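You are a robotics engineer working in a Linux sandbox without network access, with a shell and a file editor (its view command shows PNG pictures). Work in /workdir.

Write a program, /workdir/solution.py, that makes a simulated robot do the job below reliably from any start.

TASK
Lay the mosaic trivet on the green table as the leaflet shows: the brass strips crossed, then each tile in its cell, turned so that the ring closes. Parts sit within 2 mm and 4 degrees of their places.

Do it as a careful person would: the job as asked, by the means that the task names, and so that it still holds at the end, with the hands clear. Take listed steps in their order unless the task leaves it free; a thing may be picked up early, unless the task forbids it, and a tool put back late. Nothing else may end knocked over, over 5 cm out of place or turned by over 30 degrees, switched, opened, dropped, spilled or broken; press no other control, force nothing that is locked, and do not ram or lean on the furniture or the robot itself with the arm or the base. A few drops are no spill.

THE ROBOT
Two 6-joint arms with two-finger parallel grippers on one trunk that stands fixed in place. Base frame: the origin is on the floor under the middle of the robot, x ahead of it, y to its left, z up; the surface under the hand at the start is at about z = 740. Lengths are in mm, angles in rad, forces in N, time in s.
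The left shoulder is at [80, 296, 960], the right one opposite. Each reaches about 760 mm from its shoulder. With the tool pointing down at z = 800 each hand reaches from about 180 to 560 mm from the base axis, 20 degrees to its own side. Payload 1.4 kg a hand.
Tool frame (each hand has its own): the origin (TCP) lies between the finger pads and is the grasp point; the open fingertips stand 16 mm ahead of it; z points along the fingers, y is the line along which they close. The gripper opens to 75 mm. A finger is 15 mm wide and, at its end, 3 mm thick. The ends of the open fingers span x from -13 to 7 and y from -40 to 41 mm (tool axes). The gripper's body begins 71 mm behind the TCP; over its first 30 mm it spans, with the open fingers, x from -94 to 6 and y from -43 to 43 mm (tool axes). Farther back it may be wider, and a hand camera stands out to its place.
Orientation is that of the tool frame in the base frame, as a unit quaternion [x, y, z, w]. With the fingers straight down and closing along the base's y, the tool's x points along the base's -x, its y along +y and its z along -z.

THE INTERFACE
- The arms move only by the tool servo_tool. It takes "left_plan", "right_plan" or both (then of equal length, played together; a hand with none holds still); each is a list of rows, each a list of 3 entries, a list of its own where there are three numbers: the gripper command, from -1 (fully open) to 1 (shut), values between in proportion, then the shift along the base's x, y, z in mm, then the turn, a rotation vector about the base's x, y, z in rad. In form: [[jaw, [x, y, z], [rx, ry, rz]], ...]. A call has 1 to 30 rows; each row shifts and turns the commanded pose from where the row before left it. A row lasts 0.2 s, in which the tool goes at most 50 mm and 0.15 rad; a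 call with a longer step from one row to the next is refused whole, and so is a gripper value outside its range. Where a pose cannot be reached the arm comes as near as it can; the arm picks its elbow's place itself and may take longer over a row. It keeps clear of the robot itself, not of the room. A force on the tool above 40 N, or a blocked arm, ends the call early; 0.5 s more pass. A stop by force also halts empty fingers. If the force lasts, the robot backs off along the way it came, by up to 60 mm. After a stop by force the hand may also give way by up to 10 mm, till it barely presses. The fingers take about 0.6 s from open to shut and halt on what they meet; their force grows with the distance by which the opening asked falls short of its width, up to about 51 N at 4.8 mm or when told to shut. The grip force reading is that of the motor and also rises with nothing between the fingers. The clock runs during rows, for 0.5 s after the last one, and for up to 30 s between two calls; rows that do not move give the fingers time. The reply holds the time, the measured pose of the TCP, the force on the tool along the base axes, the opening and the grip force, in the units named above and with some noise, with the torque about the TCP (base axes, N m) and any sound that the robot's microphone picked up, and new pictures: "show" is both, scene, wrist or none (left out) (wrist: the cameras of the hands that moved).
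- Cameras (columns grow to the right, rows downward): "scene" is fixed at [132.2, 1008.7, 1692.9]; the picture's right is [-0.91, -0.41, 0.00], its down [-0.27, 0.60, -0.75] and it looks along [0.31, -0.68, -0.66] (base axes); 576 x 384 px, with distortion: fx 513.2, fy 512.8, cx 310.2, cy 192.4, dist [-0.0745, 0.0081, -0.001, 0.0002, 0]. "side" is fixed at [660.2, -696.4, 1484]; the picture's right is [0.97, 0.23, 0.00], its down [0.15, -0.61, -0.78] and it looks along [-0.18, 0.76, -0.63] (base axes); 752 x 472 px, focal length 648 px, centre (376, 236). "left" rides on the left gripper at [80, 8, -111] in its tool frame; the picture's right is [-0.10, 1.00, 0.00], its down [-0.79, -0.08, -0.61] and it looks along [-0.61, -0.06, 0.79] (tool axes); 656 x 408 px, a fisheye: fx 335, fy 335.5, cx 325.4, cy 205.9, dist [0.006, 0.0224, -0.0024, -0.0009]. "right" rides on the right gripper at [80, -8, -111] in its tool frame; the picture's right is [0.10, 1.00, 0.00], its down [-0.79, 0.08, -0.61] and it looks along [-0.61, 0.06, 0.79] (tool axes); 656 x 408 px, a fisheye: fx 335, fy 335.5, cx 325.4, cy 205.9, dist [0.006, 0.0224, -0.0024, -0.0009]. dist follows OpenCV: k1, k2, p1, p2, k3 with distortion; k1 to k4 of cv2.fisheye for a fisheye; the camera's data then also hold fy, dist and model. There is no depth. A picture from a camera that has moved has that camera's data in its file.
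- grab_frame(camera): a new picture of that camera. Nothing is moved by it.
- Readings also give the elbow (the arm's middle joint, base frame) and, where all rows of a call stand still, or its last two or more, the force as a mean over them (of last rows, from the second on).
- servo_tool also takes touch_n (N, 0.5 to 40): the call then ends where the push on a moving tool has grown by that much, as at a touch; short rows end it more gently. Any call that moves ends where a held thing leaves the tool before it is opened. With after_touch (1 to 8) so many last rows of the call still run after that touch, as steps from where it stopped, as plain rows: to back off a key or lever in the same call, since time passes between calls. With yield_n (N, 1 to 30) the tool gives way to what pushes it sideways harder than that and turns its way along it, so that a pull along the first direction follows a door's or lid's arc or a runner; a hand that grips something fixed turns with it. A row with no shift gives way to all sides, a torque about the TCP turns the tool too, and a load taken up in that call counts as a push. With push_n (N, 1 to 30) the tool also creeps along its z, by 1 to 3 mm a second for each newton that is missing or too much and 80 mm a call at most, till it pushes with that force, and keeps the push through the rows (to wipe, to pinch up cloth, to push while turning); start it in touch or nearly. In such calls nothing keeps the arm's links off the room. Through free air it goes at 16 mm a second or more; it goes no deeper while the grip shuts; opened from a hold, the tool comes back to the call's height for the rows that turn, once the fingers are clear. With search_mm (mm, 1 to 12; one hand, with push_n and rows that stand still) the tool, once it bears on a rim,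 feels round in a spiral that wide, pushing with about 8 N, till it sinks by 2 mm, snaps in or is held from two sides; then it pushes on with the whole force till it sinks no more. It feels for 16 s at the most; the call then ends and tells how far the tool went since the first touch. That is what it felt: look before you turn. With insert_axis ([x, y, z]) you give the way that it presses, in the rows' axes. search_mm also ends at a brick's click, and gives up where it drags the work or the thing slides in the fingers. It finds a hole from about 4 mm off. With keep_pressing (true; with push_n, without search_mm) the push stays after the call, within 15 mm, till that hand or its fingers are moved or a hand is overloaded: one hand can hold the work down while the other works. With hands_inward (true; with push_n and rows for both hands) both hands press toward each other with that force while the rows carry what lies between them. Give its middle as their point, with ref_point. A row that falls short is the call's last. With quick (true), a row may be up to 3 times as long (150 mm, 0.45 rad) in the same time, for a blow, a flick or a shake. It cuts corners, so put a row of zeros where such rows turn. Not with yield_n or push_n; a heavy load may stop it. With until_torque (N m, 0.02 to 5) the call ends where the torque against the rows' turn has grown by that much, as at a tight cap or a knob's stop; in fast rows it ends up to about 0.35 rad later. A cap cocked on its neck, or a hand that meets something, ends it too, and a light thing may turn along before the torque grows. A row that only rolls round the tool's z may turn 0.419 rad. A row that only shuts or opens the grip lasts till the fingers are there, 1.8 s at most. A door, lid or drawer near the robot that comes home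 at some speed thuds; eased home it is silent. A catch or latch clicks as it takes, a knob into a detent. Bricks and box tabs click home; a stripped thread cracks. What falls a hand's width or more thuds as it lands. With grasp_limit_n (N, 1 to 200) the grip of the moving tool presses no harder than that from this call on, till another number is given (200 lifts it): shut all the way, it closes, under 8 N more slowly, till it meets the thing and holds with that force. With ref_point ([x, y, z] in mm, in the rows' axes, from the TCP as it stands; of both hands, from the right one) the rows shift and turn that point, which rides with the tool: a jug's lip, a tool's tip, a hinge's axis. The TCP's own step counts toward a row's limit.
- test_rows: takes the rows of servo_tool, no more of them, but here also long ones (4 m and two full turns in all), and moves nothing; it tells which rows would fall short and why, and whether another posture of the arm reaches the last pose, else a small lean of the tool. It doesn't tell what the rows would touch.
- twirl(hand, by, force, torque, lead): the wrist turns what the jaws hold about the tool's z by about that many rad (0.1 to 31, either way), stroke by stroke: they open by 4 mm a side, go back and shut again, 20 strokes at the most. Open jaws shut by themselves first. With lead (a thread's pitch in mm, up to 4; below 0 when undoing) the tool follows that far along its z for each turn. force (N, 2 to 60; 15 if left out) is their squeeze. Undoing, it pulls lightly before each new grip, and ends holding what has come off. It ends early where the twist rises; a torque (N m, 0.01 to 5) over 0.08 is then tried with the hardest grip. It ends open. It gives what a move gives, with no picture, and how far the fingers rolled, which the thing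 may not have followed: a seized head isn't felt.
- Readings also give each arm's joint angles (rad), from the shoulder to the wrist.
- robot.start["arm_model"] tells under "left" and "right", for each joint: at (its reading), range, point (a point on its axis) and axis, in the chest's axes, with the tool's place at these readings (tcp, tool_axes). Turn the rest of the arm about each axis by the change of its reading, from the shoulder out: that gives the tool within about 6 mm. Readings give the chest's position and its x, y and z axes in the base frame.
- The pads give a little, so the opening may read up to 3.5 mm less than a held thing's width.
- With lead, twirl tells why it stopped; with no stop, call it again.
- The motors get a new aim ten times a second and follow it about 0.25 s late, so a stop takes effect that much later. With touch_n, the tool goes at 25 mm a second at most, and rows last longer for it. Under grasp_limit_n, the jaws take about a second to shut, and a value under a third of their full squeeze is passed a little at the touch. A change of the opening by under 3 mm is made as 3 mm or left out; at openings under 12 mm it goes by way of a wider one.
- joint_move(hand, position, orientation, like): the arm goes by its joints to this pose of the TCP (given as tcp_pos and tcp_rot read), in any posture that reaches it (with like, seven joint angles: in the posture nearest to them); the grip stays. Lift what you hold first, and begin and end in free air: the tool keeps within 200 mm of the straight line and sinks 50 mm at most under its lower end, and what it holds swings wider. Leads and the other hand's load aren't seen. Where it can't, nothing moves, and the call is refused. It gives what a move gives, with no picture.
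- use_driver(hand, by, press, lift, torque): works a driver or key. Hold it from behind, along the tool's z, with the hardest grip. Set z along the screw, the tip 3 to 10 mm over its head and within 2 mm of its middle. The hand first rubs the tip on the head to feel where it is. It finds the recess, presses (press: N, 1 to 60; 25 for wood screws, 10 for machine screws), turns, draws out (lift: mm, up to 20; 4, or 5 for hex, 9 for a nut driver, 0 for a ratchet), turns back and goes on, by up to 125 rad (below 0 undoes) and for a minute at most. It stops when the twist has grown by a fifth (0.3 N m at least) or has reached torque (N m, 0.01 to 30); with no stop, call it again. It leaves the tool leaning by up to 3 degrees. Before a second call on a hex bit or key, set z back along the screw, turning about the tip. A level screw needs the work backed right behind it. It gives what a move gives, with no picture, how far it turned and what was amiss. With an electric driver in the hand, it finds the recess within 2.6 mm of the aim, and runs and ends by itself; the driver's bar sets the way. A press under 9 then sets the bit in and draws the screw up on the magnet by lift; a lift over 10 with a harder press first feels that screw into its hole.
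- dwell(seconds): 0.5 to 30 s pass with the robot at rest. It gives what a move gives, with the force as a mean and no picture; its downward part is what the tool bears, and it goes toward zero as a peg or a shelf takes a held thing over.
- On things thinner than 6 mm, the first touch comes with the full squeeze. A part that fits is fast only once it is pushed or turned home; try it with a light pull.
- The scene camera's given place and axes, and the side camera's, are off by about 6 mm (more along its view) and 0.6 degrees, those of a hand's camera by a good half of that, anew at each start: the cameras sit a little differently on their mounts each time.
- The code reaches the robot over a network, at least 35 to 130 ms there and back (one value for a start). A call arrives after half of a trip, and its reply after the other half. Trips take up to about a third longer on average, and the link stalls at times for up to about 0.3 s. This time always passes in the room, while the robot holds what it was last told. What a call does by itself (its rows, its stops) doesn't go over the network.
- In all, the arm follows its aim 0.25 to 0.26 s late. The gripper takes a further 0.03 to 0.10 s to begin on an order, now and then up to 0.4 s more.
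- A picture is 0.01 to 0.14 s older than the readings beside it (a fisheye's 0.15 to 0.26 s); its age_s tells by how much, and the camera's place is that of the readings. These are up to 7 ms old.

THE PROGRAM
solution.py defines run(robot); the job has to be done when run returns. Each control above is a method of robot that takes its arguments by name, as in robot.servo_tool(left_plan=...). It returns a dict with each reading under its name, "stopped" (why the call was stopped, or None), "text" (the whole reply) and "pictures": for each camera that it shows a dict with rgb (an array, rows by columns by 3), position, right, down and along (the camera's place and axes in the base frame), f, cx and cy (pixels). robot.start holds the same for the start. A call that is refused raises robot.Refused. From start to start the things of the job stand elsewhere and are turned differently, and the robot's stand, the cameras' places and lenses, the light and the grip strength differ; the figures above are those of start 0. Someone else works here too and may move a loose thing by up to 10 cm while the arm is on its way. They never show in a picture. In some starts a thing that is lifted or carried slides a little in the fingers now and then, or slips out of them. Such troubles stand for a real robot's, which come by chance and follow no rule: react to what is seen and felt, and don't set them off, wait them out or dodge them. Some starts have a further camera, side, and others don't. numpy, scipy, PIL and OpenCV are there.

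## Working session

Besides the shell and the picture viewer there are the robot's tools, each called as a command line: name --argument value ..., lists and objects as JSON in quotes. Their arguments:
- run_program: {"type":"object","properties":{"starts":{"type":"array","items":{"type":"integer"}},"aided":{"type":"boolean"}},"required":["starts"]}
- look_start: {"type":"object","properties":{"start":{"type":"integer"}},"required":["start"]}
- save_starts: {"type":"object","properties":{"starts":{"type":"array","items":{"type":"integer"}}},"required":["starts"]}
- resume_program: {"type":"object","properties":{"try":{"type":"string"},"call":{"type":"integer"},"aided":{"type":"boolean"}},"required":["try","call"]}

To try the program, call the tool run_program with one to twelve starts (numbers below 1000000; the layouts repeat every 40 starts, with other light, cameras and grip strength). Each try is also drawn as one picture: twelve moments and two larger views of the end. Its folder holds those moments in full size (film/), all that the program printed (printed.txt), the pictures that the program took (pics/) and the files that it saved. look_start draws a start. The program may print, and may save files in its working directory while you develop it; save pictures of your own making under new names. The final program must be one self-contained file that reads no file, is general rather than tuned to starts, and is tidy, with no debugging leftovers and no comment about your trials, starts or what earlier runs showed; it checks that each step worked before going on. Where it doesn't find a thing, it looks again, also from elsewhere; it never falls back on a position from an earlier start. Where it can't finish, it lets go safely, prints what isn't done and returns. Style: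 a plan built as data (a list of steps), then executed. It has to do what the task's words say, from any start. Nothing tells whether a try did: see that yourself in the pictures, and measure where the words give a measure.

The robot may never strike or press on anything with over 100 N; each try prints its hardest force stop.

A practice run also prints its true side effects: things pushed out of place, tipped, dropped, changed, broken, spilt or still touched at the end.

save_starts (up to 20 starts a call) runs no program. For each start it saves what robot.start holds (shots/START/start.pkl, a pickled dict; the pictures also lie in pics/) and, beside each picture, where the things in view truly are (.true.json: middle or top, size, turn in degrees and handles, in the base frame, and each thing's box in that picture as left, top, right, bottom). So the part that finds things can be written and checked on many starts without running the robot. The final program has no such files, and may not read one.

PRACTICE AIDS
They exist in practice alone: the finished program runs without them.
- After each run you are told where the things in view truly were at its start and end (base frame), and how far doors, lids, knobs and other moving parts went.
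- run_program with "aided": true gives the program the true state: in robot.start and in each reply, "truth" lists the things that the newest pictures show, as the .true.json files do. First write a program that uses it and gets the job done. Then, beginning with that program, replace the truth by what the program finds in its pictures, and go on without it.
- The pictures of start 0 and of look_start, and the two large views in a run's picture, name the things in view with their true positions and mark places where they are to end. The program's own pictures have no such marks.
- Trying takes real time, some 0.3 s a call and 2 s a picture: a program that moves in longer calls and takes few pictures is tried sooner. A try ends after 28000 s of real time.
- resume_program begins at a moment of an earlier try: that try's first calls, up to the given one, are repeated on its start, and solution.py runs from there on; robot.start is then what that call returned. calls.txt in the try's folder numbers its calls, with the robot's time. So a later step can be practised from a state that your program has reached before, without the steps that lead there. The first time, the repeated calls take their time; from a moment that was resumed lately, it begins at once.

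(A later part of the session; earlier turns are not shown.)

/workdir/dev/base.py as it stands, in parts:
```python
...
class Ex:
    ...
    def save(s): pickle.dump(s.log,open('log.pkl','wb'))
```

```bash
cd /workdir; ls runs/044_start36 runs/044_start36/film; python - <<'E'
import numpy as np
# end states as reported: frame centre, 4 strips, then blue orange green red black teal yellow purple brown
D={
30:((480,110),[(507,110,90),(453,110,90),(480,137,0),(480,83,180)],[(535,164,-90),(534,110,-90),(534,55,-90),(479,165,-90),(480,110,-90),(479,56,-90),(425,164,-90),(426,110,-90),(426,55,-90)]),
31:((530,10),[(503,10,90),(557,10,-90),(530,37,-180),(530,-18,0)],[(584,65,-90),(585,9,-90),(585,-45,-90),(530,64,-90),(530,10,180),(530,-45,-90),(476,65,-90),(476,9,-90),(476,-45,-90)]),
32:((530,110),[(557,110,-90),(503,110,90),(530,83,180),(530,137,180)],[(585,165,-90),(585,109,-90),(583,55,-90),(530,165,-90),(530,110,180),(530,56,-90),(475,164,-90),(476,110,-90),(476,55,-90)]),
33:((530,60),[(557,60,90),(503,60,90),(530,87,-180),(530,33,0)],[(584,115,-90),(585,59,-90),(584,5,-90),(530,114,-90),(530,60,0),(530,6,-90),(475,114,-90),(476,60,-90),(476,5,-90)]),
34:((480,10),[(507,10,90),(453,10,90),(480,37,0),(480,-17,0)],[(534,65,-90),(534,10,-90),(535,-45,-90),(480,65,-90),(480,10,90),(480,-44,-90),(426,65,-90),(427,9,-90),(426,-45,-90)]),
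35:((530,-40),[(557,-40,90),(503,-40,-90),(530,-13,0),(530,-68,0)],[(584,15,-90),(585,-41,-90),(583,-95,-90),(530,15,-90),(530,-41,0),(529,-94,-91),(476,14,-90),(476,-41,-90),(476,-94,-90)]),
36:((530,-40),[(503,-40,90),(557,-40,90),(530,-68,180),(530,-13,0)],[(584,15,-90),(585,-41,-90),(585,-95,-90),(530,15,-90),(530,-40,90),(530,-95,-90),(476,13,-90),(476,-40,-90),(476,-95,-90)]),
37:((530,-40),[(503,-41,-90),(557,-40,90),(530,-13,0),(530,-68,0)],[(585,14,-90),(585,-41,-90),(585,-95,-90),(529,14,-90),(530,-40,180),(530,-95,-90),(476,14,-90),(476,-41,-90),(476,-95,-90)]),
38:((480,10),[(453,10,90),(507,10,90),(480,37,0),(480,-18,0)],[(534,64,-89),(534,9,-90),(534,-45,-91),(479,64,-90),(480,10,90),(479,-45,-90),(425,65,-90),(426,9,-90),(426,-45,-90)]),
39:((480,-90),[(453,-90,90),(507,-90,90),(480,-63,0),(480,-118,0)],[(534,-35,-90),(534,-91,-90),(534,-145,-90),(480,-36,-90),(480,-90,-180),(480,-145,-90),(427,-35,-90),(426,-90,-90),(426,-145,-90)]),
}
cells=[(x,y) for x in (54,0,-54) for y in (54,0,-54)]
for s,(c,st,ti) in D.items():
    c=np.array(c)
    ds=[min(np.hypot(*(np.array(p[:2])-c-o)) for o in ((27,0),(-27,0),(0,27),(0,-27))) for p in st]
    dt=[np.hypot(*(np.array(p[:2])-c-o)) for p,o in zip(ti,cells)]
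    da=[abs(p[2]+90) if i!=4 else abs((p[2]+45)%90-45) for i,p in enumerate(ti)]
    print(s,'strips %.1f tiles %.1f mm, %d deg'%(max(ds),max(dt),max(da)))
E
python - <<'E'
from PIL import Image
import glob
ims=[]
for s in range(30,40):
    d=glob.glob(f'/workdir/runs/04[34]_start{s}')[0]
    f=sorted(glob.glob(d+'/film/*'))
    print(s,len(f),f[-3:])
E
```

```text
runs/044_start36:
calls.txt
film
film.png
pics
printed.txt
solution.py

runs/044_start36/film:
00_0s.png
01_53s.png
02_139s.png
03_197s.png
04_322s.png
05_538s.png
06_826s.png
07_1082s.png
08_1337s.png
09_1577s.png
10_1942s.png
11_2271s.png
30 strips 0.0 tiles 1.4 mm, 0 deg
31 strips 1.0 tiles 1.4 mm, 0 deg
32 strips 0.0 tiles 1.4 mm, 0 deg
33 strips 0.0 tiles 1.4 mm, 0 deg
34 strips 0.0 tiles 1.4 mm, 0 deg
35 strips 1.0 tiles 1.4 mm, 1 deg
36 strips 1.0 tiles 1.4 mm, 0 deg
37 strips 1.0 tiles 1.4 mm, 0 deg
38 strips 1.0 tiles 1.4 mm, 1 deg
39 strips 1.0 tiles 1.4 mm, 0 deg
30 12 ['/workdir/runs/043_start30/film/09_1406s.png', '/workdir/runs/043_start30/film/10_1659s.png', '/workdir/runs/043_start30/film/11_1971s.png']
31 12 ['/workdir/runs/043_start31/film/09_1436s.png', '/workdir/runs/043_start31/film/10_1767s.png', '/workdir/runs/043_start31/film/11_2079s.png']
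32 12 ['/workdir/runs/043_start32/film/09_1201s.png', '/workdir/runs/043_start32/film/10_1411s.png', '/workdir/runs/043_start32/film/11_1598s.png']
33 12 ['/workdir/runs/043_start33/film/09_1182s.png', '/workdir/runs/043_start33/film/10_1391s.png', '/workdir/runs/043_start33/film/11_1598s.png']
34 12 ['/workdir/runs/043_start34/film/09_848s.png', '/workdir/runs/043_start34/film/10_944s.png', '/workdir/runs/043_start34/film/11_1066s.png']
35 12 ['/workdir/runs/044_start35/film/09_920s.png', '/workdir/runs/044_start35/film/10_1081s.png', '/workdir/runs/044_start35/film/11_1215s.png']
36 12 ['/workdir/runs/044_start36/film/09_1577s.png', '/workdir/runs/044_start36/film/10_1942s.png', '/workdir/runs/044_start36/film/11_2271s.png']
37 12 ['/workdir/runs/044_start37/film/09_946s.png', '/workdir/runs/044_start37/film/10_1051s.png', '/workdir/runs/044_start37/film/11_1177s.png']
38 12 ['/workdir/runs/044_start38/film/09_928s.png', '/workdir/runs/044_start38/film/10_1032s.png', '/workdir/runs/044_start38/film/11_1209s.png']
39 12 ['/workdir/runs/044_start39/film/09_800s.png', '/workdir/runs/044_start39/film/10_943s.png', '/workdir/runs/044_start39/film/11_1052s.png']
```

```bash
cd /workdir; python - <<'E'
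from PIL import Image, ImageDraw
import glob
sheet=Image.new('RGB',(4*480,3*320))
for i,s in enumerate(range(30,40)):
    d=glob.glob(f'/workdir/runs/04[34]_start{s}')[0]
    im=Image.open(sorted(glob.glob(d+'/film/*'))[-1]).convert('RGB')
    print(im.size)
    im=im.resize((480,320),Image.LANCZOS)
    ImageDraw.Draw(im).text((4,4),str(s),fill='yellow')
    sheet.paste(im,(i%4*480,i//4*320))
sheet.save('view/ends.png')
E
cmp solution.py runs/044_start39/solution.py && cmp solution.py runs/043_start30/solution.py && echo same; for d in runs/043_* runs/044_*; do echo $d; grep -ciE 'thud|crack' $d/calls.txt $d/printed.txt; done; head -3 runs/043_start31/calls.txt | cut -c1-250; grep -n -i 'left the tool' runs/04[34]_*/calls.txt | cut -c1-260
```

```text
(640, 400)
(640, 400)
(640, 400)
(640, 400)
(640, 400)
(640, 400)
(640, 400)
(640, 400)
(640, 400)
(640, 400)
same
runs/043_start30
runs/043_start30/calls.txt:0
runs/043_start30/printed.txt:0
runs/043_start31
runs/043_start31/calls.txt:0
runs/043_start31/printed.txt:0
runs/043_start32
runs/043_start32/calls.txt:0
runs/043_start32/printed.txt:0
runs/043_start33
runs/043_start33/calls.txt:0
runs/043_start33/printed.txt:0
runs/043_start34
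runs/043_start34/calls.txt:0
runs/043_start34/printed.txt:0
runs/044_start35
runs/044_start35/calls.txt:0
runs/044_start35/printed.txt:0
runs/044_start36
runs/044_start36/calls.txt:0
runs/044_start36/printed.txt:0
runs/044_start37
runs/044_start37/calls.txt:0
runs/044_start37/printed.txt:0
runs/044_start38
runs/044_start38/calls.txt:0
runs/044_start38/printed.txt:0
runs/044_start39
runs/044_start39/calls.txt:0
runs/044_start39/printed.txt:0
1 2.1 s servo_tool
2 3.9 s servo_tool
3 8.2 s servo_tool
```

View /workdir/view/ends.png

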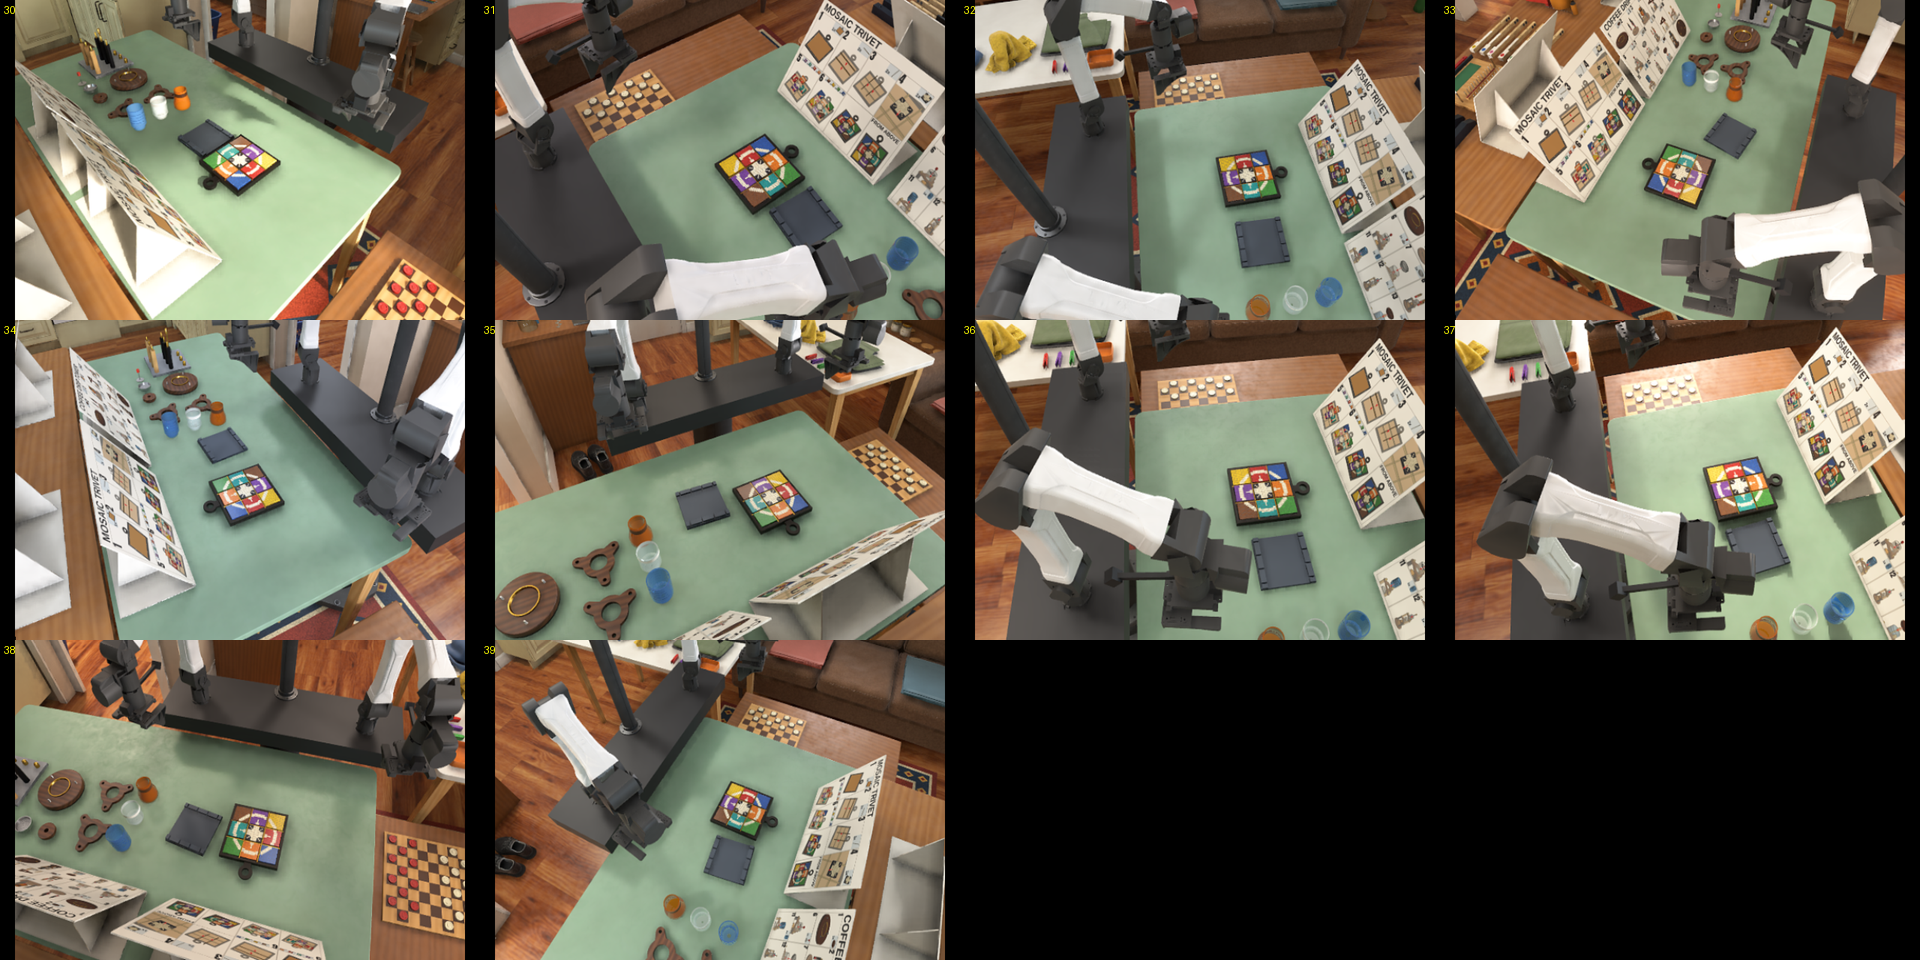

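```bash
cd /workdir; ls runs/043_start30/pics | head -24 | tr '\n' ' '; python - <<'E'
from PIL import Image, ImageDraw
import glob, json, numpy as np
sheet=Image.new('RGB',(5*400,2*400))
for i,s in enumerate(range(30,40)):
    d=glob.glob(f'/workdir/runs/04[34]_start{s}')[0]
    fs=[f for f in sorted(glob.glob(d+'/pics/*')) if f.endswith(('.png','.jpg')) and ('left' in f or 'right' in f)][:22]
    best=None
    for f in fs:
        im=np.asarray(Image.open(f).convert('RGB')).astype(float)
        top=im[:220]
        paper=((top.min(2)>140)&(top[...,0]>=top[...,1]-2)&(np.ptp(top,axis=2)<45)).mean()
        if best is None or paper>best[0]: best=(paper,f)
    print(s,best)
E
```

```text
000_left.json 000_left.png 000_right.json 000_right.png 000_scene.json 000_scene.png 000_side.json 000_side.png 005_left.json 005_left.png 005_right.json 005_right.png 007_left.json 007_left.png 007_right.json 007_right.png 011_left.json 011_left.png 011_right.json 011_right.png 014_left.json 014_left.png 014_right.json 014_right.png 30 (np.float64(0.5353381374722838), '/workdir/runs/043_start30/pics/005_left.png')
31 (np.float64(0.14639689578713969), '/workdir/runs/043_start31/pics/019_right.png')
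32 (np.float64(0.1594720066518847), '/workdir/runs/043_start32/pics/019_right.png')
33 (np.float64(0.1728312084257206), '/workdir/runs/043_start33/pics/019_right.png')
34 (np.float64(0.21654656319290466), '/workdir/runs/043_start34/pics/019_right.png')
35 (np.float64(0.0958009977827051), '/workdir/runs/044_start35/pics/019_right.png')
36 (np.float64(0.1006790465631929), '/workdir/runs/044_start36/pics/019_right.png')
37 (np.float64(0.12026053215077605), '/workdir/runs/044_start37/pics/011_right.png')
38 (np.float64(0.14103381374722837), '/workdir/runs/044_start38/pics/011_right.png')
39 (np.float64(0.13940548780487805), '/workdir/runs/044_start39/pics/019_right.png')
```

```bash
cd /workdir; python - <<'E'
from PIL import Image, ImageDraw
import glob
sheet=Image.new('RGB',(3*656,4*300))
for i,s in enumerate(range(30,40)):
    d=glob.glob(f'/workdir/runs/04[34]_start{s}')[0]
    im=Image.open(d+'/pics/019_right.png').convert('RGB').crop((0,0,656,300))
    ImageDraw.Draw(im).text((4,4),str(s),fill='red')
    sheet.paste(im,(i%3*656,i//3*300))
sheet.save('view/leaf.png')
E
```

```text
(no output)
```

View /workdir/view/leaf.png

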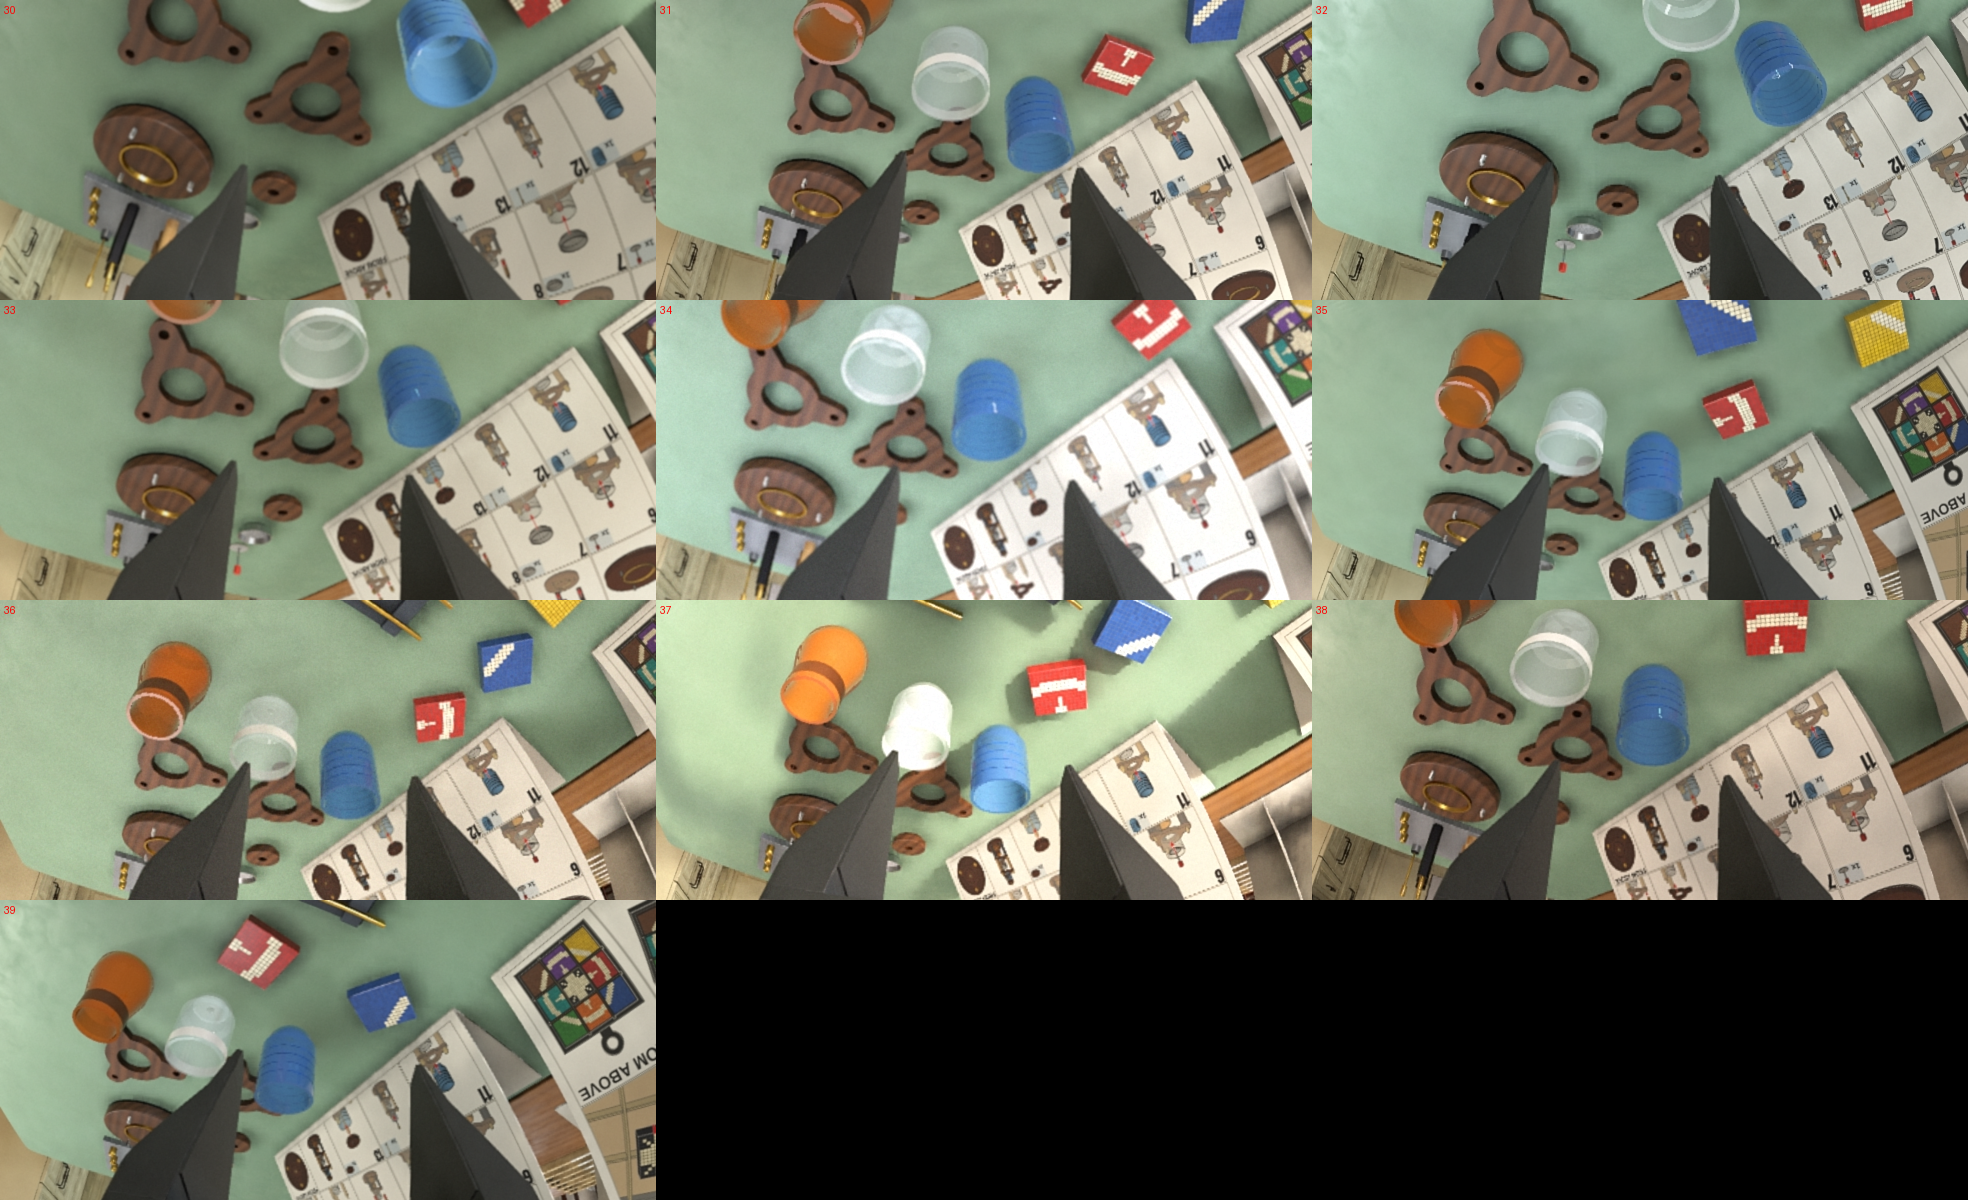

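```bash
cd /workdir; python - <<'E'
from PIL import Image, ImageDraw
import glob
sheet=Image.new('RGB',(3*656,3*408))
for i,s in enumerate((30,31,32,33,34,36,37,38)):
    d=glob.glob(f'/workdir/runs/04[34]_start{s}')[0]
    im=Image.open(d+'/pics/011_right.png').convert('RGB').rotate(180)
    ImageDraw.Draw(im).text((4,4),str(s),fill='red')
    sheet.paste(im,(i%3*656,i//3*408))
sheet.save('view/leaf.png')
E
```

```text
(no output)
```

View /workdir/view/leaf.png

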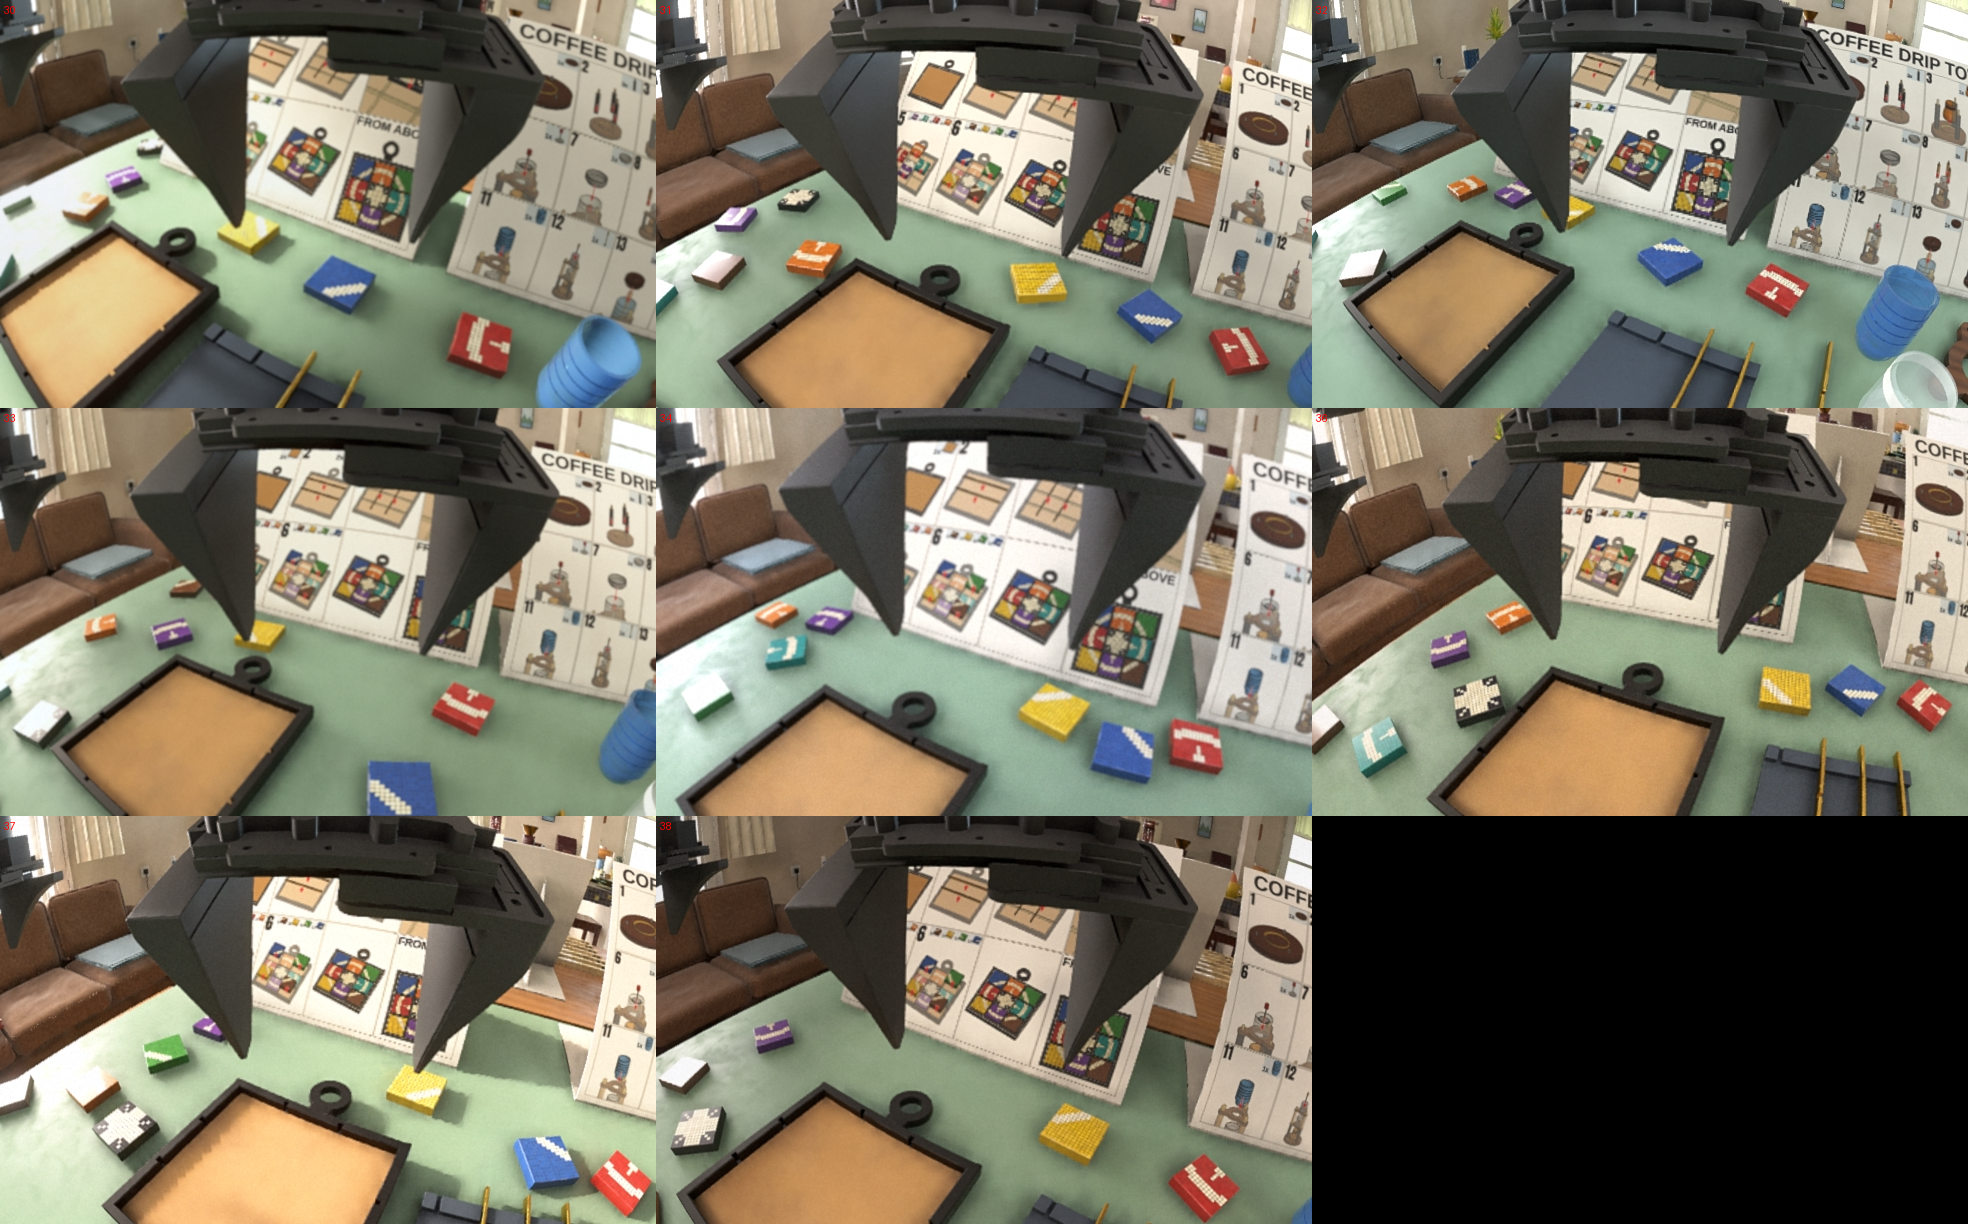

